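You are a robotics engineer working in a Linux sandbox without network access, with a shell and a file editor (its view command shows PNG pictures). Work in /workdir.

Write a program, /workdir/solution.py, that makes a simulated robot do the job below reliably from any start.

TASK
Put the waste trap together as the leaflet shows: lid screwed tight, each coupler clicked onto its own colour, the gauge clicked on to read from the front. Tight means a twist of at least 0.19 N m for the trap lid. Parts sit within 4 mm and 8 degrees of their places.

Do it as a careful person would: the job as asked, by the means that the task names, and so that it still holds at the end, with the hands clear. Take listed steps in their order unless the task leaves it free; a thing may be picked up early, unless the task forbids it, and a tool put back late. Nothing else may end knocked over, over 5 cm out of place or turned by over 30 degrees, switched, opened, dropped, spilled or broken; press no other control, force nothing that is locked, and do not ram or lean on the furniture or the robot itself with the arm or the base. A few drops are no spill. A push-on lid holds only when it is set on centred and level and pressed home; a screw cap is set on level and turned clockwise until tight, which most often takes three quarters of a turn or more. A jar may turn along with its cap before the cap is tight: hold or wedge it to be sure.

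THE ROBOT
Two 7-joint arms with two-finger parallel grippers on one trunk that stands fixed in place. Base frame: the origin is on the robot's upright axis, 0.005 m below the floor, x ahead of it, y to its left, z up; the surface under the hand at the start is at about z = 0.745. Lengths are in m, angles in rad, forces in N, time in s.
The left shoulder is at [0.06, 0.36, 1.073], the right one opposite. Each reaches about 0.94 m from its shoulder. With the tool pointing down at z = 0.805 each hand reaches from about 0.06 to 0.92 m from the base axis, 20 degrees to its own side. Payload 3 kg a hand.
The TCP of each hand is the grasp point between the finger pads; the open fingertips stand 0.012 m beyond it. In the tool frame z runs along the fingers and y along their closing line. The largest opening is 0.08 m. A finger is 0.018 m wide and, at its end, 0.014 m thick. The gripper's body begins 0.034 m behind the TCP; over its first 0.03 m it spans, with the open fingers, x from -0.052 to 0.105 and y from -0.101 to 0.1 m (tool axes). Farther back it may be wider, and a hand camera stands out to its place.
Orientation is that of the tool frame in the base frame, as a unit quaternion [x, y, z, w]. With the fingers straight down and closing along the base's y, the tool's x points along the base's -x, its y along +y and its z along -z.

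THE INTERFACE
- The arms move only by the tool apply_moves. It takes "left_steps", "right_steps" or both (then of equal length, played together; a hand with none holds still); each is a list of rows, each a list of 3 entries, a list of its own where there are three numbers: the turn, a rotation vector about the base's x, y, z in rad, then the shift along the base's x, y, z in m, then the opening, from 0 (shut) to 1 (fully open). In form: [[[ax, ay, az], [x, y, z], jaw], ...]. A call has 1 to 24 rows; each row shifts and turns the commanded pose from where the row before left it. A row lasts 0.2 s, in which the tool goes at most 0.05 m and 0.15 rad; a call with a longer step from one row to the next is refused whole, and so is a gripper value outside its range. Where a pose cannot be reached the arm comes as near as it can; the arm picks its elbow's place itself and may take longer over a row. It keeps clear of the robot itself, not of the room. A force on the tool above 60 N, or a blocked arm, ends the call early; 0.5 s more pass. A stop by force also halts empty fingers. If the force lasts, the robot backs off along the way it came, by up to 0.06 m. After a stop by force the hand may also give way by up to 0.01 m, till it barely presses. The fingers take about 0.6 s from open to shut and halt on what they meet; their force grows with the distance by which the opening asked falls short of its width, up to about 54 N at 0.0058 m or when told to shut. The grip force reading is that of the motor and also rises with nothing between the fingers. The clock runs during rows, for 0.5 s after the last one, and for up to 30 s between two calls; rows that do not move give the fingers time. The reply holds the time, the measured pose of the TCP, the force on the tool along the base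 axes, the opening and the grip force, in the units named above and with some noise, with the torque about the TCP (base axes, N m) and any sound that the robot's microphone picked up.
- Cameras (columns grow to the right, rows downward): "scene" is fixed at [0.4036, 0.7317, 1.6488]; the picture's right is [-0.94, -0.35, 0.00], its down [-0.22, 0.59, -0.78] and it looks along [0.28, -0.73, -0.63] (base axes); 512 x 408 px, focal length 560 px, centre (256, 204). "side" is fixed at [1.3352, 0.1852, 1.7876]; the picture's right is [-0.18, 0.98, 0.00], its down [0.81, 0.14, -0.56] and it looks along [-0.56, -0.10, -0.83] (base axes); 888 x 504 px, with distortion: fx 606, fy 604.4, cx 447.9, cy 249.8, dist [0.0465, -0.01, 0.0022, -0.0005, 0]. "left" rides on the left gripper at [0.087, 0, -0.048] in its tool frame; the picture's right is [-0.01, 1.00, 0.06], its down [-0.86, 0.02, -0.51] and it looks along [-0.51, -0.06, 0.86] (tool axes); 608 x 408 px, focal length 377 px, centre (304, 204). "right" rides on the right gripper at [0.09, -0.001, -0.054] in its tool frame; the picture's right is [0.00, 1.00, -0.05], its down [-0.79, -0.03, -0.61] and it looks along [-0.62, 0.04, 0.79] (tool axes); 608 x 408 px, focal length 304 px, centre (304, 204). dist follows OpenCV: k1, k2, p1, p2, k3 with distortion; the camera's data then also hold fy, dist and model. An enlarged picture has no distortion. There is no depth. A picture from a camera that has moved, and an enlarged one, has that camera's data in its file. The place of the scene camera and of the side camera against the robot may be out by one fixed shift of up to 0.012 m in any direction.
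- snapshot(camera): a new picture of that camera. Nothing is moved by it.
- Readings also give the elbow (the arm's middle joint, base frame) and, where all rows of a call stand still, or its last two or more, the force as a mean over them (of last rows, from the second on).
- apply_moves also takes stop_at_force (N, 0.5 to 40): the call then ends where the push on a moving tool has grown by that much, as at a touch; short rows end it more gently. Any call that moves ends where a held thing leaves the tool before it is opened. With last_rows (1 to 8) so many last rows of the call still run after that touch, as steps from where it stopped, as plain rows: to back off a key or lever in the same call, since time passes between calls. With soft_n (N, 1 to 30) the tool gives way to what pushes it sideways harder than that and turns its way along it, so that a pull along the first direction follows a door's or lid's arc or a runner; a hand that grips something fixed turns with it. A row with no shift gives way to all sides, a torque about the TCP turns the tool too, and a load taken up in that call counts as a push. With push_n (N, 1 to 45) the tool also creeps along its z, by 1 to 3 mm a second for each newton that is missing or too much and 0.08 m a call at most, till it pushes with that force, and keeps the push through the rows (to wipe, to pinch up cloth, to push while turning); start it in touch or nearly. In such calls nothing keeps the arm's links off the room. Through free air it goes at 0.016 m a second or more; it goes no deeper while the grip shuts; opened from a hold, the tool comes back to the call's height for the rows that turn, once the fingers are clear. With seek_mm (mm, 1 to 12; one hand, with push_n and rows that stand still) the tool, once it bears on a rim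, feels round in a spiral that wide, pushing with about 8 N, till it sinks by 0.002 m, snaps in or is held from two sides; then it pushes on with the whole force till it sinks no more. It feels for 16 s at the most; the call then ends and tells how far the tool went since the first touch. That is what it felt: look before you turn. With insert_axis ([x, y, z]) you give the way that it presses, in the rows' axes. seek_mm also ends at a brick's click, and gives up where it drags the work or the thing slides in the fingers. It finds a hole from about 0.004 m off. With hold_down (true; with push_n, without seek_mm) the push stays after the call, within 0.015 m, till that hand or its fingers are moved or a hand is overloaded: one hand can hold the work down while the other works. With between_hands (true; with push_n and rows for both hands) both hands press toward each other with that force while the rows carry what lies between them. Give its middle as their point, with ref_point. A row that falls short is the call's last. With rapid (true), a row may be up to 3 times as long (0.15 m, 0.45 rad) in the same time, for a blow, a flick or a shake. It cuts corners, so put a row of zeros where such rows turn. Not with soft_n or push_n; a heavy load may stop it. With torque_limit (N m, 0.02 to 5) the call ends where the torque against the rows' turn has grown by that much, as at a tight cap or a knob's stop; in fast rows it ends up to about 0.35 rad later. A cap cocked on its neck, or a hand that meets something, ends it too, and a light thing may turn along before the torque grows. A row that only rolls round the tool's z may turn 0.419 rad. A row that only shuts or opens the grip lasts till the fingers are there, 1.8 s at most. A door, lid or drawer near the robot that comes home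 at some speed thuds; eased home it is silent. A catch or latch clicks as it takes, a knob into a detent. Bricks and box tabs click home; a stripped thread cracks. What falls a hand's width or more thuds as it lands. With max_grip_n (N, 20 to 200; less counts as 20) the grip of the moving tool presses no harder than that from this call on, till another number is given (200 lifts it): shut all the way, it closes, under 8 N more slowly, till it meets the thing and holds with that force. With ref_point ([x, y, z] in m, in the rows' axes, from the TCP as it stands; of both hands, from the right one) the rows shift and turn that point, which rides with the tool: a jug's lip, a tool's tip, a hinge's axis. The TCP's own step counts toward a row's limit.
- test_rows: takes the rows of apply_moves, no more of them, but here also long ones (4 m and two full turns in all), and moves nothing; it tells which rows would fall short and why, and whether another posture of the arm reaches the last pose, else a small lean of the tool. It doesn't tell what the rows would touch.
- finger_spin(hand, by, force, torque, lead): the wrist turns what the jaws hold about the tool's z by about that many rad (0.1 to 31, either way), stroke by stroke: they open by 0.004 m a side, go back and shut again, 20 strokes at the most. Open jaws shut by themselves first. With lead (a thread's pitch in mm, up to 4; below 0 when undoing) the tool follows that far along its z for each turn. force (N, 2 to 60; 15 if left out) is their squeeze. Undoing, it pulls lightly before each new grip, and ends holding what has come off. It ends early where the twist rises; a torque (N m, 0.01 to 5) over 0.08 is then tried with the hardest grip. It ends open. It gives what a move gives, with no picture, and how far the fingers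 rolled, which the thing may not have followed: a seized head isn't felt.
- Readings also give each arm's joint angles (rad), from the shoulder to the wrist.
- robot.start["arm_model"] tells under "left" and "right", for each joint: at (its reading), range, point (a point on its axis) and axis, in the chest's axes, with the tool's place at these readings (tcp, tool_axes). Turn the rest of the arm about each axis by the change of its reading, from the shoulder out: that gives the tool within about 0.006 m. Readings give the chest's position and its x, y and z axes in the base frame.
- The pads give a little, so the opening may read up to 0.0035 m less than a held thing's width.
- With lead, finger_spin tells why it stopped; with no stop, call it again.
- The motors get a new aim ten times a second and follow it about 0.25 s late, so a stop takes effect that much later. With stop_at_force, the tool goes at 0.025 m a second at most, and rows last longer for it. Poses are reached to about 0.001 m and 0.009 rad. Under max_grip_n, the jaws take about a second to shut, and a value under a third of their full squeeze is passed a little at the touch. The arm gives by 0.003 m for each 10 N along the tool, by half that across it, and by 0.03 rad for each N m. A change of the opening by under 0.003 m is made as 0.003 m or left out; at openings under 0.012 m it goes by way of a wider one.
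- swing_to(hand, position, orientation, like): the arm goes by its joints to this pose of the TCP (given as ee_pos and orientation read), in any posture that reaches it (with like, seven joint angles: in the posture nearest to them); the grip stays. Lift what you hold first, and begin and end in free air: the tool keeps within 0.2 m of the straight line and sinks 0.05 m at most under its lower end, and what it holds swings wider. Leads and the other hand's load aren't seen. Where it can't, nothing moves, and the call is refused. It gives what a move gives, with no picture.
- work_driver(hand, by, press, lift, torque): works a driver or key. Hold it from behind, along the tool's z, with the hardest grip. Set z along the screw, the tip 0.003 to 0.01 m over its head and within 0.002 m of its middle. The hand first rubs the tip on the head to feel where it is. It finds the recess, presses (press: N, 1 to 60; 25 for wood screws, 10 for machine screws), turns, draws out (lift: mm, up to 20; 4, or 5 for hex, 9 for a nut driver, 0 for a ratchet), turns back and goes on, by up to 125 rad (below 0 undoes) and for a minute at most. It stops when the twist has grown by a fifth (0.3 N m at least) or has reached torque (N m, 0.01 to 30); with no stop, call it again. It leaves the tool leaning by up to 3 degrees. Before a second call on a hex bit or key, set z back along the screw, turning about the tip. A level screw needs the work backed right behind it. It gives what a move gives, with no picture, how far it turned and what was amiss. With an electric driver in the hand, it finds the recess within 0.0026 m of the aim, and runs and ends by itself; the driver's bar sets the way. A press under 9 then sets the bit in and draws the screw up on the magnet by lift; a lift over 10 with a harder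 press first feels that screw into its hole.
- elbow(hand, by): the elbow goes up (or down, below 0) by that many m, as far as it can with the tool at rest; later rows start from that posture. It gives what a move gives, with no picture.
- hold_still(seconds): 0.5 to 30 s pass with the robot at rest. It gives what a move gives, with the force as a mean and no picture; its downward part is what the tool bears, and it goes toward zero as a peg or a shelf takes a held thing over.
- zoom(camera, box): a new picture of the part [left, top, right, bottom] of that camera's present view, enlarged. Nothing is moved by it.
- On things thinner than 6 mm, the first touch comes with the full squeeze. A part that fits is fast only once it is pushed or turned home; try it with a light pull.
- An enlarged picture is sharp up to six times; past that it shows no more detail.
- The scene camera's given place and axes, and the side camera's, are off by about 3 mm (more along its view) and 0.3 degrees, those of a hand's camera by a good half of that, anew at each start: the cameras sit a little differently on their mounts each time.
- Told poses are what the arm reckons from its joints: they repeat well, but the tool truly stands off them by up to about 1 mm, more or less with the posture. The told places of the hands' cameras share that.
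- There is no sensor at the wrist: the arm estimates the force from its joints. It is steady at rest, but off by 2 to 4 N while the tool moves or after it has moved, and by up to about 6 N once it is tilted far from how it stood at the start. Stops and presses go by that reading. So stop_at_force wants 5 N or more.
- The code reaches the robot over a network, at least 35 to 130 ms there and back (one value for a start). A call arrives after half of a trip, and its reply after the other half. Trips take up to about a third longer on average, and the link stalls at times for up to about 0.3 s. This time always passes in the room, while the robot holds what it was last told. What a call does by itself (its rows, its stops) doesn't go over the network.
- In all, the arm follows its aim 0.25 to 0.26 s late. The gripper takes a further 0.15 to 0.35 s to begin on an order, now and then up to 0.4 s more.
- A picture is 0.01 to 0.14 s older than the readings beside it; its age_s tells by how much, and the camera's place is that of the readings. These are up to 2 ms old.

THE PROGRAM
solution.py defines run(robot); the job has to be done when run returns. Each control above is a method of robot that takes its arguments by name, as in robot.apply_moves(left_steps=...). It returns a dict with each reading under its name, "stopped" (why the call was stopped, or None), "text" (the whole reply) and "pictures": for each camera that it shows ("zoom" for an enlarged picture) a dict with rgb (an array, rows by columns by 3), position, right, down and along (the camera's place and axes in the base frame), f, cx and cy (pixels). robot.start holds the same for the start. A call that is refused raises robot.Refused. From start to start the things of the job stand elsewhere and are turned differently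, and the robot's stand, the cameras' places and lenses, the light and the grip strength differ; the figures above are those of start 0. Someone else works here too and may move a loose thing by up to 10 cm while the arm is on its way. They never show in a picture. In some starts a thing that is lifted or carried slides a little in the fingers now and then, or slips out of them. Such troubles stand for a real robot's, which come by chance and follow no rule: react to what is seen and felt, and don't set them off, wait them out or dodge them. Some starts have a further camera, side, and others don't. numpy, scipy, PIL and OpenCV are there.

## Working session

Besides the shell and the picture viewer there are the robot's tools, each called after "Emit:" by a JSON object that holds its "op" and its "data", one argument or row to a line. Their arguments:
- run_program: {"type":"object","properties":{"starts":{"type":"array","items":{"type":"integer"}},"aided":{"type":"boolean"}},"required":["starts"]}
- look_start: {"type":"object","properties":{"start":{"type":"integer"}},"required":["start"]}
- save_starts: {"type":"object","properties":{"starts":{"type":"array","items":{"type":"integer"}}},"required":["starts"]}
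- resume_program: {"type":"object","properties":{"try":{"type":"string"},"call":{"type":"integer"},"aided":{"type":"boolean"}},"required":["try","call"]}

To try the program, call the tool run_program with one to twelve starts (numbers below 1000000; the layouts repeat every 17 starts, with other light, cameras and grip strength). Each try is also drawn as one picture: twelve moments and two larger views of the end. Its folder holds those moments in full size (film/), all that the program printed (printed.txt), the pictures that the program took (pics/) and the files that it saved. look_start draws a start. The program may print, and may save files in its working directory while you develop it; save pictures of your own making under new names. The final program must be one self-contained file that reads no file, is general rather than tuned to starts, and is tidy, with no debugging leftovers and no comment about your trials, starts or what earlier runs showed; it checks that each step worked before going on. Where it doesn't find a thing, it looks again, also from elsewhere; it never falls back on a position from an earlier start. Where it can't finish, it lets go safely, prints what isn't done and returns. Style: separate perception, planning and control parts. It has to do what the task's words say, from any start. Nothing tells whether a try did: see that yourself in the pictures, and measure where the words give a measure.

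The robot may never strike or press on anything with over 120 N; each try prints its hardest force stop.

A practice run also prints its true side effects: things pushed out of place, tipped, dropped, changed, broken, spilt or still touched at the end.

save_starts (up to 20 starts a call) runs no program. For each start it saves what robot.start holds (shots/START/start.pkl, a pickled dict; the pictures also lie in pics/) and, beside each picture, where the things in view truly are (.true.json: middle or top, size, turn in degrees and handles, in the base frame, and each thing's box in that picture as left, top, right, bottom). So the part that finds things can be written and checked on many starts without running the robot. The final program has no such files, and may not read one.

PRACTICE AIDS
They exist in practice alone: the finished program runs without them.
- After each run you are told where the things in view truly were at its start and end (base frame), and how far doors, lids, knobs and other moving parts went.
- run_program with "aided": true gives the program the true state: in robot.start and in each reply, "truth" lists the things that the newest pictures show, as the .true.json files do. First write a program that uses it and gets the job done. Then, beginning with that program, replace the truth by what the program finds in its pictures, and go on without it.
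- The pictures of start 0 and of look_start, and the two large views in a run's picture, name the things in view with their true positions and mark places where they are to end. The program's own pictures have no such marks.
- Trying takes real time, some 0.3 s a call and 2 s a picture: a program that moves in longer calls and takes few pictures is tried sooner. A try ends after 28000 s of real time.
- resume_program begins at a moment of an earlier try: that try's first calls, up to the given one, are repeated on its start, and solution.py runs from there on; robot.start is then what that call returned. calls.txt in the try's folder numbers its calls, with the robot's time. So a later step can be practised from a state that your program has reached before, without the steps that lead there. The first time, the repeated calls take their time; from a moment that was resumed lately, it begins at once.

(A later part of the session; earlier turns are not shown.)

```bash
cd /workdir && cat dev/p5_planning.py dev/p6_control.py
```

```text
# ======================================================================================
# Planning: which arm takes a part, how the hand stands, and by which way it goes
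# ======================================================================================

SIDES = ("left", "right")
SHOULDERS = {"left": np.array([0.06, 0.36, 1.073]), "right": np.array([0.06, -0.36, 1.073])}
UPPER_ARM, FOREARM, WRIST_OFFSET, TOOL_LENGTH = 0.327, 0.392, 0.088, 0.207
STRETCH, LEAST_BEND = 0.713, -0.25
ROLL_MIDDLE, ROLL_PLAY = {"left": -0.785, "right": 0.785}, 2.7
HAND = [Block(22, 102, -60, -34), Block(32, 102, -125, -60), Block(12, 18, -88, -45, x=-40),
        Block(24, 22, -100, -38, x=90), Block(30, 20, -125, -75, x=60),
        Block(52, 72, -220, -120, y=-18)]
SPINS = np.linspace(0, 2 * np.pi, 36, False)
TILTS = np.linspace(-0.9, 0.9, 19)
TRAY_FLOOR, TRAY_RIM = 4 * MM, 13 * MM


def corner(first, second, opposite):
    """The angle of a triangle between two of its sides."""
    return np.arccos(np.clip((first ** 2 + second ** 2 - opposite ** 2) / (2 * first * second), -1, 1))


class Posture:
    """How an arm stands, elbow up, with its tool at a pose."""

    def __init__(self, side, pose):
        along, camera = pose[:3, 2], pose[:3, 0]
        flange = pose[:3, 3] - TOOL_LENGTH * along - SHOULDERS[side]
        inward = -unit(flange - (flange @ along) * along)
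        self.side, self.wrist = side, flange + WRIST_OFFSET * inward
        self.span = np.linalg.norm(self.wrist)
        self.bend = np.arccos(along @ self.wrist / self.span) - corner(FOREARM, self.span, UPPER_ARM)
        off_middle = wrap(np.arctan2(inward @ pose[:3, 1], inward @ camera) - ROLL_MIDDLE[side])
        self.roll = ROLL_MIDDLE[side] + off_middle
        possible = abs(off_middle) < ROLL_PLAY and self.bend > LEAST_BEND
        self.spare = STRETCH - self.span if possible else -np.inf

    @property
    def joints(self):
        mirror = -1 if self.side == "left" else 1
        shoulder = np.arccos(self.wrist[2] / self.span) - corner(UPPER_ARM, self.span, FOREARM)
        elbow = np.pi - corner(UPPER_ARM, FOREARM, self.span)
        return np.array([mirror * heading(self.wrist), shoulder - 0.255, 0, elbow + 0.467, 0,
                         self.bend - 0.212, -mirror * self.roll])


def bearing(side, point):
    return heading(point - SHOULDERS[side])


def nearest_side(point):
    return min(SIDES, key=lambda side: np.linalg.norm(point - SHOULDERS[side]))


def wound_yaw(side, pose):
    """The tool's yaw, counted so that the way between two yaws avoids the wrist's stop."""
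    about = bearing(side, pose[:3, 3]) + Posture(side, pose).roll
    return about + wrap(heading(pose[:3, 1]) - np.pi / 2 - about)


def within_reach(side, pose):
    """The pose, drawn toward the shoulder as far as the arm needs."""
    for _ in range(3):
        spare = Posture(side, pose).spare
        if -np.inf < spare < 0:
            pose = shifted(pose, (spare - MM) * unit((pose[:3, 3] - SHOULDERS[side]) * [1, 1, 0]))
    return pose


class Hand:
    """The room that a hand takes at one opening."""

    def __init__(self, width):
        blocks = HAND + finger_blocks(width)
        self.shape = Shape(blocks)
        self.bounds = np.array([block.bounds for block in blocks], np.float32)
        self.corners = np.array([list(itertools.product(*bounds.T)) for bounds in self.bounds])

    def gaps(self, pose, points):
        """How near the points come to the hand's body, and to its fingers."""
        points = apply(inverse(pose), points).T.astype(np.float32)
        beyond = points - np.clip(points, self.bounds[:, 0, :, None], self.bounds[:, 1, :, None])
        gaps = np.sqrt((beyond ** 2).sum(1).min(1, initial=1.0))
        return gaps[:len(HAND)].min(), gaps[len(HAND):].min()

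    def lowest(self, pose):
        """The height of the lowest point of the hand's body, and of its fingers."""
        heights = apply(pose, self.corners)[..., 2].min(1)
        return heights[:len(HAND)].min(), heights[len(HAND):].min()


class Room:
    """What the hand has to keep clear of."""

    def __init__(self, bodies, table):
        self.points = np.vstack([np.empty((0, 3))] + [body.cloud for body in bodies])
        self.table, self.tree = table, cKDTree(self.points[:, :2])

    def around(self, point):
        return self.points[self.tree.query_ball_point(point[:2], 0.17)]

    @cached_property
    def skyline(self):
        """For each centimetre of the table, the height of what stands there or close by."""
        heights = np.full((200, 200), self.table + TRAY_RIM)
        np.maximum.at(heights, self.cells(self.points), self.points[:, 2])
        return cv2.dilate(heights, np.ones((5, 5)))

    @staticmethod
    def cells(points):
        return tuple(np.clip(100 * points[:, :2] + [0, 100], 0, 199).astype(int).T)

    def headroom(self, points):
        return (points[:, 2] - self.skyline[self.cells(points)]).min()


def route(side, start, goal, bulk, room, margin):
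    """Waypoints up, over everything and to above the goal, for these points in the tool frame."""
    swing = wound_yaw(side, goal) - wound_yaw(side, start)
    rest = rotvec_of(turn(-UP * swing) @ goal[:3, :3] @ start[:3, :3].T)
    shift = goal[:3, 3] - start[:3, 3]
    count = 1 + int(max(np.hypot(swing, np.linalg.norm(rest)) / 0.13, np.linalg.norm(shift) / 0.035))
    path = [within_reach(side, pose_of(turn(UP * swing * share) @ turn(rest * share) @ start[:3, :3],
                                       start[:3, 3] + shift * share))
            for share in np.linspace(0, 1, count + 1)]
    level = max(pose[2, 3] - room.headroom(apply(pose, bulk)) for pose in path) + margin
    return [shifted(pose, UP * max(0.0, level - pose[2, 3])) for pose in path]


def viewing_pose(camera, rotation, point, distance, aside=0.0):
    """The tool pose from which its camera has the point at this distance and this far aside."""
    return pose_of(rotation, point - rotation @ apply(camera, [aside, 0, distance]))


def poses_around(side, camera, point, room, count=6):
    """Tool poses for views of a point from sides that differ as much as the arm allows."""
    bulk, poses = Hand(0.08).shape.cloud, []
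    for index, (roll, tilt) in enumerate(itertools.product(np.linspace(-1.6, 1.6, 9), (-0.35, 0, 0.3))):
        rotation = tool_rotation(bearing(side, point) + roll, tilt)
        pose = viewing_pose(camera, rotation, point, 0.2, 0.06 * (-1) ** index)
        pose = shifted(pose, UP * max(0.0, 0.02 - room.headroom(apply(pose, bulk))))
        if Posture(side, pose).spare > 0:
            poses.append(pose)
    chosen = poses[:1]
    while 0 < len(chosen) < min(count, len(poses)):
        chosen.append(max(poses, key=lambda pose: min(np.linalg.norm(pose - other) for other in chosen)))
    return sorted(chosen, key=lambda pose: wound_yaw(side, pose))


def opening_for(part, scale):
    return min(0.08, (part.girth * scale + 20) * MM)


def grip_on(part, scale, tilt, spin):
    """A tool pose in the part's frame."""
    height = part.tips * scale + 11 * np.cos(tilt) + 9 * abs(np.sin(tilt))
    return pose_of(tool_rotation(spin, tilt), UP * height * MM)


def pose_costs(side, poses, part, body, room):
    """How awkward each tool pose is for holding a body: infinite where it cannot be taken."""
    hand, others, own = Hand(opening_for(part, body.scale)), room.around(body.middle), body.cloud
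    costs = np.full(len(poses), np.inf)
    for index, pose in enumerate(poses):
        posture = Posture(side, pose)
        spare, roll = posture.spare, posture.roll
        if spare < 0 or abs(pose[2, 1]) > 0.2:
            continue
        (body_gap, finger_gap), (body_low, finger_low) = hand.gaps(pose, others), hand.lowest(pose)
        gap = min(body_gap, body_low - room.table - TRAY_RIM, 2 * hand.gaps(pose, own)[0],
                  3.5 * finger_gap, 3.5 * (finger_low - room.table))
        if gap > 2 * MM:
            costs[index] = (2 * max(0.0, 1 - gap / 0.015) ** 2 + 0.3 * max(0.0, 1 - spare / 0.015)
                            + 2 * (1 + pose[2, 2]) + 0.3 * max(0.0, -pose[2, 0]) + 0.01 * abs(roll))
    return costs


def grip_costs(side, part, body, room):
    """The cost of each grip on a body, by tilt and by spin."""
    poses = [body.pose @ grip_on(part, body.scale, tilt, spin) for tilt in TILTS for spin in SPINS]
    return pose_costs(side, poses, part, body, room).reshape(len(TILTS), len(SPINS))


@dataclass
class Transfer:
    """One arm takes a part with this grip and brings it to its seat or to a stopover."""
    cost: float = np.inf
    side: str = ""
    tilt: float = 0.0
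    spin: float = 0.0
    stopover: np.ndarray = None


def cheapest(transfers):
    return min(transfers, key=lambda transfer: transfer.cost, default=Transfer())


def join(side, taking, putting, keyed):
    """The best grip for both ends of a way."""
    costs = taking + (putting if keyed else putting.min(1, keepdims=True))
    tilt, spin = np.unravel_index(costs.argmin(), costs.shape)
    return Transfer(costs[tilt, spin], side, TILTS[tilt], SPINS[spin])


def plan_direct(part, body, seat, room):
    return cheapest(join(side, grip_costs(side, part, body, room),
                         grip_costs(side, part, body.at(seat), room), part.keyed) for side in SIDES)


def plan_relay(part, body, seat, room, spots):
    """The first leg of the best way that leads over one of the spots, for a new grip there."""
    taking = {side: grip_costs(side, part, body, room) for side in SIDES}
    putting = {side: grip_costs(side, part, body.at(seat), room) for side in SIDES}
    transfers = []
    for spot in spots:
        there = {side: grip_costs(side, part, body.at(standing(spot)), room) for side in SIDES}
        for index, yaw in enumerate(SPINS):
            turned = {side: np.roll(there[side], -index, axis=1) for side in SIDES}
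            first = cheapest(join(side, taking[side], turned[side], True) for side in SIDES)
            second = cheapest(join(side, turned[side], putting[side], part.keyed) for side in SIDES)
            transfers.append(replace(first, cost=first.cost + second.cost, stopover=standing(spot, yaw)))
    return cheapest(transfers)


def plan_put(side, part, load, seat, room):
    """The seat, turned as suits the hand best where the part allows; load is in the tool frame."""
    seats = [seat @ standing(np.zeros(3), spin) for spin in (SPINS[:1] if part.keyed else SPINS)]
    costs = pose_costs(side, [each @ inverse(load.pose) for each in seats], part, load.at(seat), room)
    return seats[costs.argmin()] if np.isfinite(costs.min()) else None


def plan_stroke(part, lid, room):
    """The arm and grip that can turn the lid farthest clockwise, and by how much."""
    best, longest, step = Transfer(), 0.0, SPINS[1]
    for side in SIDES:
        costs = grip_costs(side, part, lid, room)
        for tilt, spin in zip(*np.nonzero(np.isfinite(costs))):
            ahead = np.append(costs[tilt, spin - np.arange(25)], np.inf)
            length = (np.isinf(ahead).argmax() - 1) * step
            cost = 4 * ahead[np.isfinite(ahead)].mean() + 2 / (length + 0.01)
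            if length > 0 and cost < best.cost:
                best, longest = Transfer(cost, side, TILTS[tilt], SPINS[spin]), length
    return best, longest


def spots_between(points, level):
    """Places among the points, those that both arms reach best first."""
    hull = cv2.convexHull(np.array(points, np.float32)[:, :2].copy())
    spots = [np.array([x, y, level])
             for x, y in itertools.product(*(np.arange(low, high, 0.015) for low, high in WORK_AREA))
             if cv2.pointPolygonTest(hull, (x, y), True) > -0.04]
    return sorted(spots, key=lambda spot: max(np.linalg.norm(spot - SHOULDERS[side]) for side in SIDES))


# ======================================================================================
# Control: moves, grips and pictures of one arm
# ======================================================================================

COMPLIANCE = 0.55 * MM
TOUCH_FORCE = 7.0


class Link:
    """The calls to the robot, with its newest readings and the sounds that it has heard."""

    def __init__(self, robot):
        self.robot, self.readings, self.sounds = robot, robot.start, []

    def call(self, control, **arguments):
        try:
            reply = getattr(self.robot, control)(**arguments)
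        except self.robot.Refused as refusal:
            raise Trouble(f"{control} was refused: {refusal}") from refusal
        if "left_ee_pos" in reply:
            self.readings = reply
        self.sounds += [line for line in reply["text"].splitlines() if line.startswith("heard")]
        return reply


class Arm:
    def __init__(self, link, side):
        self.link, self.side, self.mount = link, side, Mount()
        self.camera = inverse(self.pose) @ View(link.readings["pictures"][side], self.mount).told
        self.aim = self.pose[:3, 3]
        self.jaw, self.load, self.tare = 1.0, None, 0.0

    def reading(self, name):
        return self.link.readings[f"{self.side}_{name}"]

    @property
    def pose(self):
        return pose_of(Rotation.from_quat(self.reading("orientation")).as_matrix(),
                       self.reading("ee_pos"))

    @property
    def width(self):
        return self.reading("width")

    @property
    def push(self):
        return self.reading("contact_force")[2] - self.tare

    @property
    def twist(self):
        return self.reading("moment")[2]

    @property
    def held(self):
        return self.load.at(self.pose @ self.load.pose)

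    @property
    def bulk(self):
        return np.vstack([Hand(self.width).shape.cloud] + ([self.load.cloud] if self.load else []))

    def play(self, steps, **options):
        """Plays (turn, shift) steps, and tells why they were cut short, if they were."""
        for first in range(0, len(steps), 24):
            rows = [[list(map(float, rotvec)), list(map(float, shift)), self.jaw]
                    for rotvec, shift in steps[first:first + 24]]
            reply = self.link.call("apply_moves", **{f"{self.side}_steps": rows}, **options)
            self.aim = self.aim + np.sum([row[1] for row in rows], axis=0)
            if reply["stopped"] or "out of reach" in reply["text"]:
                strain = self.push * COMPLIANCE if self.push > TOUCH_FORCE else 0.0
                self.aim = self.pose[:3, 3] - UP * strain
            if reply["stopped"]:
                return reply["stopped"]
        return None

    def follow(self, poses, pace=0.04, turn_pace=0.14, **options):
        steps = []
        for last, pose in zip([self.pose] + poses, poses):
            rotvec, shift = rotvec_of(pose[:3, :3] @ last[:3, :3].T), pose[:3, 3] - last[:3, 3]
            count = 1 + int(max(np.linalg.norm(rotvec) / turn_pace, np.linalg.norm(shift) / pace,
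                                -shift[2] / 0.02))
            steps += [(rotvec / count, shift / count)] * count
        return self.play(steps + [np.zeros((2, 3))], **options)

    def move(self, poses, **options):
        """A move through free air."""
        stopped = self.follow(poses, **options)
        if stopped or np.linalg.norm(self.pose[:3, 3] - poses[-1][:3, 3]) > 0.01:
            raise Trouble(stopped or "the arm fell short")
        self.aim = self.pose[:3, 3]

    def swing(self, goal):
        reply = self.link.call("swing_to", hand=self.side, position=goal[:3, 3].tolist(),
                               orientation=Rotation.from_matrix(goal[:3, :3]).as_quat().tolist(),
                               like=Posture(self.side, goal).joints.tolist())
        self.aim = self.pose[:3, 3]
        if reply["stopped"]:
            raise Trouble(reply["stopped"])

    def travel(self, goal, room):
        """Goes over everything to the goal: by the joints where a straight way may twist the arm."""
        goal = within_reach(self.side, goal)
        path = route(self.side, self.pose, goal, self.bulk, room, 0.015)
        joints = np.array([Posture(self.side, pose).joints for pose in path])
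        if joints[:, 1].min() < 0.15 or abs(self.reading("joint angles")[0] - joints[0, 0]) > 0.9:
            path = route(self.side, self.pose, goal, self.bulk, room, 0.06)
            if path[0][2, 3] > self.pose[2, 3] + MM:
                self.move(path[:1])
            self.swing(path[-1])
            path = []
        if path or self.pose[2, 3] > goal[2, 3] + 2 * MM:
            self.move(path + [goal])

    def hover(self, goal, room):
        """Travels to the goal, or to as far above it as it takes to stay over everything."""
        goal = within_reach(self.side, goal)
        self.travel(shifted(goal, UP * max(0.0, 0.015 - room.headroom(apply(goal, self.bulk)))), room)

    def rise(self, height):
        self.move([shifted(self.pose, UP * height)], pace=0.02)

    def lower(self, goal):
        """Goes down slowly and stops at a touch; tells how far above the goal that was."""
        self.tare, self.aim = self.tare + self.push, self.pose[:3, 3]
        self.follow([goal], pace=3 * MM, stop_at_force=TOUCH_FORCE)
        return self.pose[2, 3] - goal[2, 3]

    def press(self, force):
        """Bears down, aiming toward the shoulder by as much as the arm bends away from it."""
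        way = -UP - 0.23 * unit((self.pose[:3, 3] - SHOULDERS[self.side]) * [1, 1, 0])
        depth = np.clip((force - self.push) * COMPLIANCE, -9 * MM, 9 * MM)
        self.follow([shifted(self.pose, depth * way)], pace=3 * MM)

    def seek(self):
        """Feels round for the opening that the load rests beside."""
        self.play([np.zeros((2, 3))] * 2, push_n=10, seek_mm=3, insert_axis=[0.0, 0.0, -1.0])
        self.aim = self.pose[:3, 3] - UP * max(0.0, self.push) * COMPLIANCE

    def relax(self):
        """Takes back the part of the aim that only strains the arm."""
        strain = self.pose[:3, 3] - self.aim
        if np.linalg.norm(strain) > 1.5 * MM:
            self.follow([shifted(self.pose, strain)], pace=0.01)

    def open(self, width):
        self.jaw, self.load = min(1.0, float(width) / 0.08), None
        self.play([np.zeros((2, 3))])

    def close(self, squeeze):
        self.jaw = 0.0
        self.play([np.zeros((2, 3))] * 2, max_grip_n=squeeze)

    def view_of(self, picture, blockers):
        return View(picture, self.mount, [Body(Shape(finger_blocks(self.width)), self.pose), *blockers])

    def snapshot(self, blockers=()):
        return self.view_of(self.link.call("snapshot", camera=self.side)["pictures"][self.side], blockers)

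    def zoom(self, body, blockers=()):
        """An enlarged picture of where the body should be."""
        lens = View(self.link.robot.start["pictures"][self.side], self.mount)
        lens.told = self.pose @ self.camera
        pixels = np.clip(lens.project(body.cloud), 0, lens.size)
        span = np.ptp(pixels, axis=0) + 0.03 / lens.pixel_size(body.middle)
        half = lens.size / 2 * np.clip((span / lens.size).max(), 0.2, 1.0)
        middle = np.clip((pixels.min(0) + pixels.max(0)) / 2, half, lens.size - half)
        box = np.round([*(middle - half), *(middle + half)]).astype(int).tolist()
        return self.view_of(self.link.call("zoom", camera=self.side, box=box)["pictures"]["zoom"], blockers)
```

```bash
cd /workdir && cat dev/p7_job.py dev/debug.py tools/build.sh tools/ed.py
```

```text
# ======================================================================================
# The job: keeping track of the parts, and the leaflet's steps
# ======================================================================================

TABLE_GUESS = 0.74
OVERVIEWS = [(0.54, (0.16, 0.48)), (0.66, (0.03, 0.33, 0.6)), (0.45, (0.1, 0.42))]
SURE = 0.45


class Scene:
    """Where the parts are, and the looks that keep this knowledge true."""

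    def __init__(self, arms):
        self.arms, self.bodies, self.mounted = arms, {}, []
        self.table, self.scale, self.first_places = TABLE_GUESS, 1.0, []

    def others(self, *names):
        return [body for name, body in self.bodies.items() if name not in names]

    def room(self, *names):
        return Room(self.others(*names), self.table)

    def seat(self, part, above=0.0):
        """The part's pose on its base, or this many nominal mm above that."""
        base, (x, z) = self.bodies[part.base], part.seat
        return standing(base.world(np.array([x, 0, z + above]) * MM), yaw_of(base.pose))

    def park(self, arm):
        home = pose_of(tool_rotation(0.0), [0.5, 1.4 * SHOULDERS[arm.side][1], 1.1])
        if np.linalg.norm(arm.pose[:3, 3] - home[:3, 3]) > 0.06:
            arm.travel(home, self.room())

    def use(self, side):
        """The arm of this side, with the other one out of its way."""
        self.park(self.arms[SIDES[1 - SIDES.index(side)]])
        return self.arms[side]

    def overviews(self, x, ys, blockers=()):
        views = []
        for side in SIDES:
            arm = self.use(side)
            for y in np.copysign(ys, SHOULDERS[side][1]):
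                arm.travel(pose_of(tool_rotation(0.0), [x, y, 1.1]), self.room())
                views.append(arm.snapshot(blockers))
        return views

    def attitudes(self, name):
        shape = SHAPES[name]
        level = self.table + TRAY_FLOOR * {"holder": 0, "ball": 2}.get(name, 1)
        span = np.pi / 2 if name == "jar" else 2 * np.pi
        yaws = -np.pi / 2 + span * ((np.arange(shape.headings) + 0.5) / shape.headings - 0.5)
        return [Body(shape, standing(UP * level, yaw), self.scale) for yaw in yaws]

    def calibrate(self, side, name):
        arm, body, views = self.use(side), self.bodies[name], []
        for pose in poses_around(side, arm.camera, body.middle, self.room()):
            arm.travel(shifted(pose, UP * max(0.0, self.table + 0.15 - pose[2, 3])), self.room())
            views.append(arm.zoom(replace(body, scale=1.3 * body.scale), self.others(name)))
        found = calibrate(body, views, arm.mount)
        arm.mount.calibrated = found.quality > SURE
        if not arm.mount.calibrated:
            arm.mount.error = np.eye(4)
        return found

    def measure_kit(self, views):
        """Finds the table's height and the kit's scale on a part that is easy to tell."""
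        for name in ("filter", "lid"):
            found = find(self.attitudes(name), views, slack=0.01, growth=0.05)
            if found.quality > SURE:
                self.bodies[name] = found.body
                found = self.calibrate(nearest_side(found.body.middle), name)
                del self.bodies[name]
            if found.quality > SURE:
                self.bodies[name] = found.body
                self.table, self.scale = found.body.pose[2, 3] - TRAY_FLOOR, found.body.scale
                return True
        return False

    def survey(self):
        missing, views = ["filter", "lid", "ball", "jar", "gauge", "basket", "holder",
                          "red coupler", "white coupler"], []
        for x, ys in OVERVIEWS:
            views += self.overviews(x, ys)
            if self.bodies or self.measure_kit(views):
                for name in [name for name in missing if name not in self.bodies]:
                    found = find(self.attitudes(name), views, self.others())
                    if found.quality > SURE:
                        self.bodies[name] = found.body
            missing = [name for name in missing if name not in self.bodies]
            if not missing:
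                break
        else:
            raise Trouble(f"not found: {', '.join(missing)}")
        for side, arm in self.arms.items():
            for name in sorted(("filter", "lid", "gauge", "red coupler"), key=lambda name: np.linalg.norm(
                    self.bodies[name].middle - SHOULDERS[side])):
                if not arm.mount.calibrated:
                    self.calibrate(side, name)
        for name, body in self.bodies.items():
            self.bodies[name] = self.refined(body, views).body
        self.first_places = [body.middle for body in self.others()]

    @staticmethod
    def refined(body, views, rise=1.5 * MM):
        freedom = Freedom.resting(body, 3 * MM, rise, yaw=0.05 * (body.shape.headings > 1),
                                  scale=0.005 * (len(views) > 1))
        found = fit(body, views, freedom)
        if body.shape is SHAPES["gauge"]:
            found.body = read_dial(found.body, views) or found.body
        return found

    def with_riders(self, name):
        """The part and all that are mounted on it."""
        return [name] + [rider for part in self.mounted if part.base == name
                         for rider in self.with_riders(part.name)]

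    def update(self, name, pose, scale=None):
        change = pose @ inverse(self.bodies[name].pose)
        for each in self.with_riders(name):
            self.bodies[each] = self.bodies[each].at(change @ self.bodies[each].pose)
        self.bodies[name].scale = scale or self.bodies[name].scale

    def look(self, arm, name, views, looks="", rise=1.5 * MM):
        """Adds a view of a part to the views, and finds from all of them just where it stands."""
        body = replace(self.bodies[name], shape=SHAPES[looks or name])
        blockers = [] if looks == "filter top" else self.others(name)
        view = arm.zoom(body, blockers + ([arm.held] if arm.load else []))
        if views and not sightings_of(body, [view]):
            return
        views.append(view)
        found = self.refined(body, views, rise)
        if min(found.quality, judge(found.body, [view]).quality / 0.7) < SURE:
            raise Trouble(f"the {name} is not where it was expected")
        self.update(name, found.body.pose, found.body.scale)

    def look_at_load(self, arm):
        """Finds how the part sits in the fingers."""
        held, pose = arm.held, arm.pose
        views = [arm.zoom(held)]
        frame = pose_of(np.column_stack([np.cross(pose[:3, 1], UP), pose[:3, 1], UP]), pose[:3, 3])
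        yaw = 0.02 * (held.shape.headings > 1)
        still = fit(held, views, Freedom(np.array([0.6 * MM, 0.3 * MM, 0.4 * MM, 0.004, 0.006, yaw, 0]), frame))
        slid = fit(held, views, Freedom(np.array([3 * MM, 0.3 * MM, 4 * MM, 0.004, 0.08, yaw, 0]), frame), 800)
        found = slid if slid.quality > still.quality + 0.08 else still
        if found.quality < 0.8 * SURE:
            raise Trouble("it does not sit in the fingers as expected")
        arm.load = found.body.at(inverse(pose) @ found.body.pose)

    def glances(self, name):
        """Two wide views of where a part was last."""
        point = self.bodies[name].middle
        arm, views = self.use(nearest_side(point)), []
        for aside in (0.09, -0.09):
            rotation = tool_rotation(bearing(arm.side, point))
            arm.hover(viewing_pose(arm.camera, rotation, point, 0.36, aside), self.room())
            views.append(arm.snapshot([arm.held] if arm.load else []))
        return views

    def relocate(self, name):
        """Finds a part again: around its last place first, then all over the table."""
        taken = self.others(*self.with_riders(name))
        for viewpoints in [None] + OVERVIEWS:
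            views = self.overviews(*viewpoints) if viewpoints else self.glances(name)
            for view in views:
                view.blockers += taken
            found = self.refined(self.bodies[name], views)
            if found.quality < 1.3 * SURE:
                found = find(self.attitudes(name), views, taken)
                found = self.refined(found.body, views, rise=4 * MM)
            if found.quality > SURE:
                return self.update(name, found.body.pose)
        raise Trouble(f"the {name} is not to be found")

    def free_spots(self, name, radius):
        views, room, spots = self.overviews(*OVERVIEWS[0]), self.room(), []
        for spot in spots_between(self.first_places, self.table + TRAY_FLOOR):
            apart = all(np.linalg.norm(spot - other) > 0.05 for other in spots)
            if apart and room.tree.query(spot[:2])[0] > radius + 0.025 and is_bare(spot, radius + 0.008, views):
                spots.append(spot)
        return spots[:8]


THREAD_PITCH = 2.7 * MM
HOLD_DOWN = 15.0
TIGHT = 0.6


class Job:
    def __init__(self, robot):
        self.link = Link(robot)
        self.arms = {side: Arm(self.link, side) for side in SIDES}
        self.scene = Scene(self.arms)

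    def plan(self, part):
        scene = self.scene
        body, seat, room = scene.bodies[part.name], scene.seat(part, part.short), scene.room(part.name)
        transfer = plan_direct(part, body, seat, room)
        if transfer.cost > 1.2:
            relay = plan_relay(part, body, seat, room, scene.free_spots(part.name, body.shape.radius * body.scale))
            if relay.cost + 0.5 < transfer.cost:
                transfer = relay
        if np.isinf(transfer.cost):
            raise Trouble("no arm can bring it to its place")
        return transfer

    def take(self, part, transfer):
        scene, name, views = self.scene, part.name, []
        arm, body = scene.use(transfer.side), scene.bodies[name]
        grip = grip_on(part, body.scale, transfer.tilt, transfer.spin)
        over_top = (body.shape.height - part.tips * MM) * body.scale + 0.01
        arm.open(opening_for(part, body.scale))
        grasp = body.pose @ grip
        arm.hover(shifted(grasp, UP * 0.08 + 0.045 * grasp[:3, 1]), scene.room())
        scene.look(arm, name, views)
        body = scene.bodies[name]
        if abs(wrap(heading((body.pose @ grip)[:3, 1]) - heading(grasp[:3, 1]))) > 0.12:
            raise Trouble("it stands turned")
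        arm.travel(shifted(body.pose @ grip, UP * over_top), scene.room())
        scene.look(arm, name, views)
        grasp = scene.bodies[name].pose @ grip
        if arm.lower(grasp) > 3 * MM:
            raise Trouble("the fingers met something")
        scene.look(arm, name, views)
        arm.close(part.squeeze)
        if abs(arm.width - part.girth * MM * body.scale) > 5 * MM:
            raise Trouble("the fingers did not close on it")
        body = scene.bodies.pop(name)
        in_hand = inverse(arm.pose) @ body.pose
        arm.load = body.at(shifted(in_hand, [0, -in_hand[1, 3], 0]))
        return arm

    def let_go(self, arm, name):
        if arm.load:
            self.scene.bodies[name] = arm.held
        arm.relax()
        arm.open(arm.width + 0.014)
        arm.rise(0.05)

    def set_down(self, arm, part, place):
        arm.travel(shifted(place @ inverse(arm.load.pose), UP * 0.02), self.scene.room())
        self.scene.look_at_load(arm)
        goal = place @ inverse(arm.load.pose)
        arm.move([shifted(goal, UP * 0.008)])
        arm.lower(shifted(goal, -UP * 0.01))
        self.let_go(arm, part.name)
        self.scene.look(arm, part.name, [])

    def insert(self, arm, part):
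        scene, views = self.scene, []
        base = "holder" if part.base == "jar" else part.base
        seat = plan_put(arm.side, part, arm.load, scene.seat(part, part.short), scene.room())
        if seat is None:
            raise Trouble("the arm cannot bring it to its place as it is held")
        spin = inverse(scene.seat(part, part.short)) @ seat

        def goal(above):
            return scene.seat(part, above) @ spin @ inverse(arm.load.pose)

        for aside in (0.05, -0.05):
            pose = goal(part.entry + 40)
            arm.hover(shifted(pose, aside * pose[:3, 1]), scene.room())
            scene.look(arm, base, views)
        for feel in (False, True, True):
            arm.travel(goal(part.entry + 14), scene.room())
            scene.look(arm, base, views)
            scene.look_at_load(arm)
            arm.move([goal(part.entry + 4)], pace=0.01)
            self.link.sounds.clear()
            if arm.lower(goal(part.short - 4)) > 7 * MM and feel:
                arm.seek()
            if arm.pose[2, 3] < goal(part.short + 3)[2, 3]:
                return
            arm.relax()
        raise Trouble("it does not go in")

    def click(self, arm):
        for force in range(12, 54, 5):
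            if any("snap" in sound or "click" in sound for sound in self.link.sounds):
                return
            arm.press(force)
        raise Trouble("it did not click")

    def twist_lid(self, arm, angle, **options):
        """Turns the gripped lid clockwise about its axis; tells whether that was cut short."""
        axis, pose = self.scene.bodies["lid"].middle, arm.pose
        angles = np.linspace(0, angle, 2 + int(angle / 0.065))[1:]
        stopped = arm.follow([shifted(turned_about(pose, -UP * each, axis), -UP * THREAD_PITCH * each / 2 / np.pi)
                              for each in angles], **options)
        self.scene.update("lid", arm.pose @ inverse(pose) @ self.scene.bodies["lid"].pose)
        return stopped

    def stroke(self, arm, length):
        """One turn of the wrist, bearing down so that the holder stays; tells whether the lid is tight."""
        end, idle = wound_yaw(arm.side, arm.pose) - length, [arm.twist]
        for _ in range(12):
            left = wound_yaw(arm.side, arm.pose) - end
            if left < 0.1:
                break
            arm.press(HOLD_DOWN)
            stopped = self.twist_lid(arm, min(left, 1.4), torque_limit=0.3)
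            if stopped or arm.twist - np.median(idle) > 0.3:
                arm.press(HOLD_DOWN)
                for _ in range(6):
                    self.twist_lid(arm, 0.02)
                    if arm.twist - np.median(idle) > TIGHT:
                        return True
            else:
                idle.append(arm.twist)
        return False

    def screw(self, part):
        scene, turned = self.scene, 0.0
        while turned < 10 * np.pi:
            lid = scene.bodies["lid"]
            scene.update("lid", standing(lid.pose[:3, 3], yaw_of(lid.pose)))
            transfer, length = plan_stroke(part, scene.bodies["lid"], scene.room("lid"))
            if not length:
                raise Trouble("no arm can turn it")
            arm, views = scene.use(transfer.side), []
            grip = grip_on(part, lid.scale, transfer.tilt, transfer.spin)
            grasp = scene.bodies["lid"].pose @ grip
            arm.open(0.08)
            for aside in (0.05, 0.0):
                arm.hover(shifted(grasp, aside * grasp[:3, 1]), scene.room())
                scene.look(arm, "lid", views, rise=3 * MM)
            if arm.lower(scene.bodies["lid"].pose @ grip) > 3 * MM:
                raise Trouble("the fingers met something")
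            arm.close(part.squeeze)
            tight = self.stroke(arm, length)
            self.let_go(arm, "lid")
            turned += length
            if tight:
                return
        raise Trouble("it does not get tight")

    def check(self, part):
        scene, views = self.scene, []
        point = scene.bodies[part.name].middle
        arm = min(self.arms.values(), key=lambda each: np.linalg.norm(each.pose[:3, 3] - point))
        scene.look(arm, part.name, views, part.looks, rise=3 * MM)
        arm.hover(shifted(arm.pose, 0.05 * arm.pose[:3, 1]), scene.room())
        scene.look(arm, part.name, views, part.looks, rise=3 * MM)
        off = inverse(scene.seat(part)) @ scene.bodies[part.name].pose
        if np.linalg.norm(off[:3, 3]) > part.play * MM or part.keyed and abs(yaw_of(off)) > 0.1:
            raise Trouble("it does not sit right")
        if part.name == "jar":
            scene.update("jar", scene.seat(part))

    def attempt(self, part):
        transfer = self.plan(part)
        if transfer.stopover is not None:
            self.set_down(self.take(part, transfer), part, transfer.stopover)
            return False
        arm = self.take(part, transfer)
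        self.insert(arm, part)
        if part.clicks:
            self.click(arm)
        self.let_go(arm, part.name)
        if part.name == "lid":
            self.screw(part)
        elif part.short > 5:
            self.scene.update(part.name, self.scene.seat(part))
        self.check(part)
        return True

    def mount(self, part):
        for _ in range(6):
            try:
                if self.attempt(part):
                    return self.scene.mounted.append(part)
            except Trouble as trouble:
                print(f"{part.name}: {trouble}")
                self.recover(part)
        raise Trouble(f"the {part.name} would not go on")

    def recover(self, part):
        if part.name not in self.scene.bodies:
            arm = next(arm for arm in self.arms.values() if arm.load)
            arm.snapshot()
            self.link.call("hold_still", seconds=2)
            raise Trouble("stop")
        for arm in self.arms.values():
            if arm.jaw == 0:
                self.let_go(arm, part.name)
        self.scene.relocate(part.name)


def run(robot):
    job = Job(robot)
    try:
        job.scene.survey()
        for part in LEAFLET:
            job.mount(part)
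    except Trouble as trouble:
        print(f"Stopped: {trouble}")
    for arm in job.arms.values():
        job.scene.park(arm)
    print("mounted", len(job.scene.mounted))


# ---------------- debug wrapper ----------------
import pickle, time, traceback, functools
np.set_printoptions(precision=1, suppress=True, linewidth=200)
_N={'holder':'waste trap holder','jar':'waste jar','ball':'float ball','basket':'strainer basket','filter':'pleated filter','lid':'trap lid','red coupler':'hose coupler','white coupler':'hose coupler','gauge':'vacuum gauge'}
class _D: calls=0; truth=[]; f=None; t=0; views=[]; pics=0; fits=[]; t0=0
def _log(*a):
    if _D.f is None: _D.f=open('log.txt','w')
    print('%d %.0fs'%(_D.calls,_D.t),*a,file=_D.f,flush=True)
def _nm(b): return next((n for n,s in SHAPES.items() if s is b.shape),'?')
def _err(b):
    n=_nm(b); n={'post':'holder','ball behind glass':'ball','filter top':'filter'}.get(n,n)
    c=b.world(UP*SHAPES[n].height/2); ts=[t for t in _D.truth if t['name']==_N[n]]
    if not ts: return 'at %s y%.0f'%(c*1000,np.degrees(yaw_of(b.pose)))
    t=min(ts,key=lambda t:np.linalg.norm(c-t['centre']))
    return 'err %s'%((c-t['centre'])*1000)+(' dy%.1f'%np.degrees(wrap(yaw_of(b.pose)-np.radians(t['yaw']))) if n in('holder','jar','lid','gauge') else '')+(' lean %.1f/%s'%(np.degrees(lean_of(b.pose)),t['tilt']) if t['tilt'] or lean_of(b.pose)>0.01 else '')
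def _draw(view,b,tag):
    g=view.rgb.copy(); s=Sighting(b,view)
    if len(s.points):
        for u,o in zip(view.project(s.points),s.edge_agreement(s.points,0.7*MM)>0.25): cv2.circle(g,tuple(np.round(u*16).astype(int).tolist()),22,(0,255,0) if o else (255,0,255),-1,cv2.LINE_AA,4)
    cv2.imwrite('v%04d_%s.jpg'%(_D.calls,tag.replace(' ','')),g[...,::-1])
def _hook(owner,name):
    def deco(g):
        old=owner[name] if isinstance(owner,dict) else getattr(owner,name)
        def new(*a,**k): return g(old,*a,**k)
        owner.__setitem__(name,new) if isinstance(owner,dict) else setattr(owner,name,new)
    return deco
@_hook(Link,'call')
def _(old,s,c,**k):
    r=old(s,c,**k); _D.calls+=1; _D.t=r.get('time_s',_D.t)
    if r.get('pictures'): _D.truth=r.get('truth') or []; _D.pics+=1
    x=[l[:150] for l in r['text'].split('\n') if not l.startswith(('left_','right_','chest','time_s','left joints','right joints','stops so','taken')) and 'as much as was asked' not in l]
    if x and c in('apply_moves','swing_to'): _log('   !',x)
    return r
@_hook(globals(),'fit')
def _(old,b,v,*a,**k):
    f=old(b,v,*a,**k); _D.fits.append((f,v,b)); _D.fits=_D.fits[-4:]; return f
def _dump(tag):
    f,v,b=_D.fits[-1]
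    pickle.dump(dict(body=(_nm(b),b.pose,b.scale),truth=_D.truth,views=[(w.rgb,w.pose,w.focal,w.centre,[(_nm(o),o.pose,o.scale,o.shape.solids[0].y if _nm(o)=='?' else 0) for o in w.blockers]) for w in v]),open('d%04d_%s.pkl'%(_D.calls,tag.replace(' ','')),'wb'))
@_hook(globals(),'find')
def _(old,a,v,*r,**k):
    f=old(a,v,*r,**k); _log('  find',_nm(f.body),'q%.2f'%f.quality,f.body.middle*1000,'lean %.0f'%np.degrees(lean_of(f.body.pose))); return f
@_hook(globals(),'calibrate')
def _(old,b,v,m):
    f=old(b,v,m); _log('  calib',_nm(b),len(v),'q%.2f s%.3f'%(f.quality,f.body.scale),m.error[:3,3]*1000,rotvec_of(m.error[:3,:3])*1000,_err(f.body)); return f
@_hook(Scene,'look')
def _(old,s,arm,name,views,*a,**k):
    n=len(views)
    try: return old(s,arm,name,views,*a,**k)
    finally:
        if len(views)>n:
            f=_D.fits[-1][0]; j=judge(f.body,views[-1:]); _draw(views[-1],f.body,name)
            if min(f.quality,j.quality)<0.55: _dump(name)
            _log('  look',name,len(views),'e%.2f c%.2f last%.2f sh%.2f'%(f.edges,f.colour,j.quality,Sighting(f.body,views[-1]).share),_err(f.body))
        else: _log('  look',name,'hidden')
@_hook(Scene,'look_at_load')
def _(old,s,arm,*a,**k):
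    b=arm.held
    try: return old(s,arm,*a,**k)
    finally:
        _draw(_D.fits[-1][1][0],arm.held,'load'); q=[f.quality for f,_,_ in _D.fits[-2:]]
        if min(q)<0.6: _dump('load')
        _log('  load q%.2f/%.2f'%tuple(q),'moved',(arm.held.middle-b.middle)*1000,_err(arm.held))
def _state(a): return 'F%s tw%.2f w%.1f z%.1f strain%s q1 %.1f'%(np.array(a.reading('contact_force')),a.twist,a.width*1000,a.pose[2,3]*1000,(a.pose[:3,3]-a.aim)*1000,a.reading('joint angles')[0]-Posture(a.side,a.pose).joints[0])
for _n in ('lower','press','seek','close'):
    @_hook(Arm,_n)
    def _(old,s,*a,_n=_n,**k):
        r=old(s,*a,**k); _log('  ',_n,(s.pose[:3,3]-a[0][:3,3])*1000 if _n=='lower' else '',_state(s)); return r
@_hook(Job,'twist_lid')
def _(old,s,arm,ang,**k):
    y=wound_yaw(arm.side,arm.pose); r=old(s,arm,ang,**k); _log('   twist %.2f'%(y-wound_yaw(arm.side,arm.pose)),_state(arm)); return r
@_hook(Job,'plan')
def _(old,s,p):
    t=old(s,p); _log('PLAN',p.name,t.side,'tilt %.1f cost %.1f'%(t.tilt,t.cost),'' if t.stopover is None else 'via %s'%(t.stopover[:2,3]*1000)); return t
@_hook(Job,'check')
def _(old,s,p,*a,**k):
    try: return old(s,p,*a,**k)
    finally:
        o=inverse(s.scene.seat(p))@s.scene.bodies[p.name].pose; _log('CHECK',p.name,o[:3,3]*1000,'yaw %.1f'%np.degrees(yaw_of(o)))
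@_hook(Trouble,'__init__')
def _(old,s,*a): old(s,*a); _log('TROUBLE',*a)
@_hook(globals(),'run')
def _(old,robot):
    t=time.time(); c=time.process_time()
    try: old(robot)
    except Exception: _log(traceback.format_exc()); print('CRASH',traceback.format_exc()[-400:])
    _log('END pics',_D.pics,'real %.0f cpu %.0f'%(time.time()-t,time.process_time()-c))
#!/bin/bash
cd /workdir; cat $(ls dev/p[0-9]*.py | LC_ALL=C sort) > solution.py; [ "$1" = final ] || cat dev/debug.py >> solution.py; python3 -c "import ast;ast.parse(open('solution.py').read())"; wc -l solution.py
import glob
def rep(old,new,count=1):
    hits=[f for f in glob.glob('/workdir/dev/p[0-9]*.py')+['/workdir/dev/debug.py'] if old in open(f).read()]
    assert len(hits)==1,(hits,old[:60])
    s=open(hits[0]).read(); assert s.count(old)==count,(s.count(old),old[:60])
    open(hits[0],'w').write(s.replace(old,new))
def between(a,b,new):
    hits=[f for f in glob.glob('/workdir/dev/p[0-9]*.py')+['/workdir/dev/debug.py'] if a in open(f).read()]
    assert len(hits)==1,(hits,a)
    s=open(hits[0]).read(); assert s.count(a)==1,a; i=s.index(a); j=s.index(b,i+1) if b else len(s)
    open(hits[0],'w').write(s[:i]+new+s[j:])
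```

```bash
cd /workdir && cat runs/022_start16/log.txt | tail -22; tail -12 runs/022_start16/calls.txt; cat runs/022_start16/printed.txt; ls runs/022_start16 | head -60
```

```text
64 127s   look ball 2 e1.00 c1.00 last1.00 sh1.00 err [-0.1  0.   0.2]
65 130s    lower [-0.6  0.3  0.3] F[ 0.9 -1.9 -0.4] tw-0.04 w50.4 z761.8 strain[-0.6  0.3  0.3] q1 -0.1
66 130s   look ball 3 e1.00 c1.00 last1.00 sh1.00 err [0. 0. 0.]
67 133s    close  F[ 1.1 -0.4 -1.7] tw-0.02 w29.5 z761.8 strain[-0.5  0.1  0.3] q1 -0.1
69 137s   look holder 1 e0.74 c1.00 last0.74 sh1.00 err [-1.2  0.2  2.3] dy-0.1
71 139s   look holder 2 e0.73 c1.00 last0.72 sh1.00 err [-1.1 -0.   1.9] dy-0.2
73 141s   look holder 3 e0.70 c1.00 last0.65 sh1.00 err [-1.1  0.1  1.8] dy-0.2
74 141s   load q0.62/1.00 moved [ 0.3 -0.1 -2.3] err [ 0.4 -0.7 -0.3] lean 0.2/6
76 144s    lower [-0.3  0.7  0.3] F[-1.   1.2 -1.6] tw-0.16 w29.0 z859.1 strain[-0.3  0.7  0.3] q1 -0.1
79 147s   look ball 1 e0.93 c0.90 last0.93 sh1.00 err [-0.9  0.2  2.1] lean 0.0/26
81 149s   look ball 2 e0.92 c0.95 last0.92 sh1.00 err [ 0.2  0.1 -0.3] lean 0.0/26
81 149s CHECK ball [ 0.3  4.8 -2.3] yaw -0.0
81 149s PLAN basket left tilt 0.0 cost 0.0 
84 153s   look basket 1 e0.90 c0.92 last0.90 sh1.00 err [-0.2 -0.   1.1]
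86 156s   look basket 2 e0.92 c0.96 last0.92 sh1.00 err [ 0.2 -0.3  0.1]
87 158s    lower [ 0.1  0.2 -0.1] F[-1.   0.3  0.9] tw-0.12 w68.2 z788.9 strain[ 0.1  0.2 -0.1] q1 -0.0
88 158s   look basket 3 e0.93 c0.96 last0.95 sh1.00 err [ 0.1 -0.2  0.4]
89 160s    close  F[-0.6  0.2  0.1] tw-0.12 w46.8 z789.1 strain[-0.3 -0.   0.1] q1 -0.0
90 162s    ! ['heard: thud', 'stopped in row 7 (left hand): the held thing left the tool; the commanded pose is now the measured one']
90 162s TROUBLE stopped in row 7 (left hand): the held thing left the tool; the commanded pose is now the measured one
92 165s TROUBLE stop
93 167s END pics 38 real 206 cpu 59
82 150.7 s apply_moves
83 153.1 s apply_moves
84 153.2 s zoom
85 155.5 s apply_moves
86 155.6 s zoom
87 158.1 s apply_moves
88 158.2 s zoom
89 160.3 s apply_moves
90 162.2 s apply_moves
91 162.2 s snapshot
92 164.8 s hold_still
93 167.2 s swing_to
basket: stopped in row 7 (left hand): the held thing left the tool; the commanded pose is now the measured one
Stopped: stop
mounted 2
calls.txt
d0052_load.pkl
film
film.png
log.txt
pics
printed.txt
solution.py
v0040_jar.jpg
v0042_jar.jpg
v0044_jar.jpg
v0047_holder.jpg
v0049_holder.jpg
v0051_holder.jpg
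v0052_load.jpg
v0057_jar.jpg
v0059_jar.jpg
v0062_ball.jpg
v0064_ball.jpg
v0066_ball.jpg
v0069_holder.jpg
v0071_holder.jpg
v0073_holder.jpg
v0074_load.jpg
v0079_ball.jpg
v0081_ball.jpg
v0084_basket.jpg
v0086_basket.jpg
v0088_basket.jpg
```

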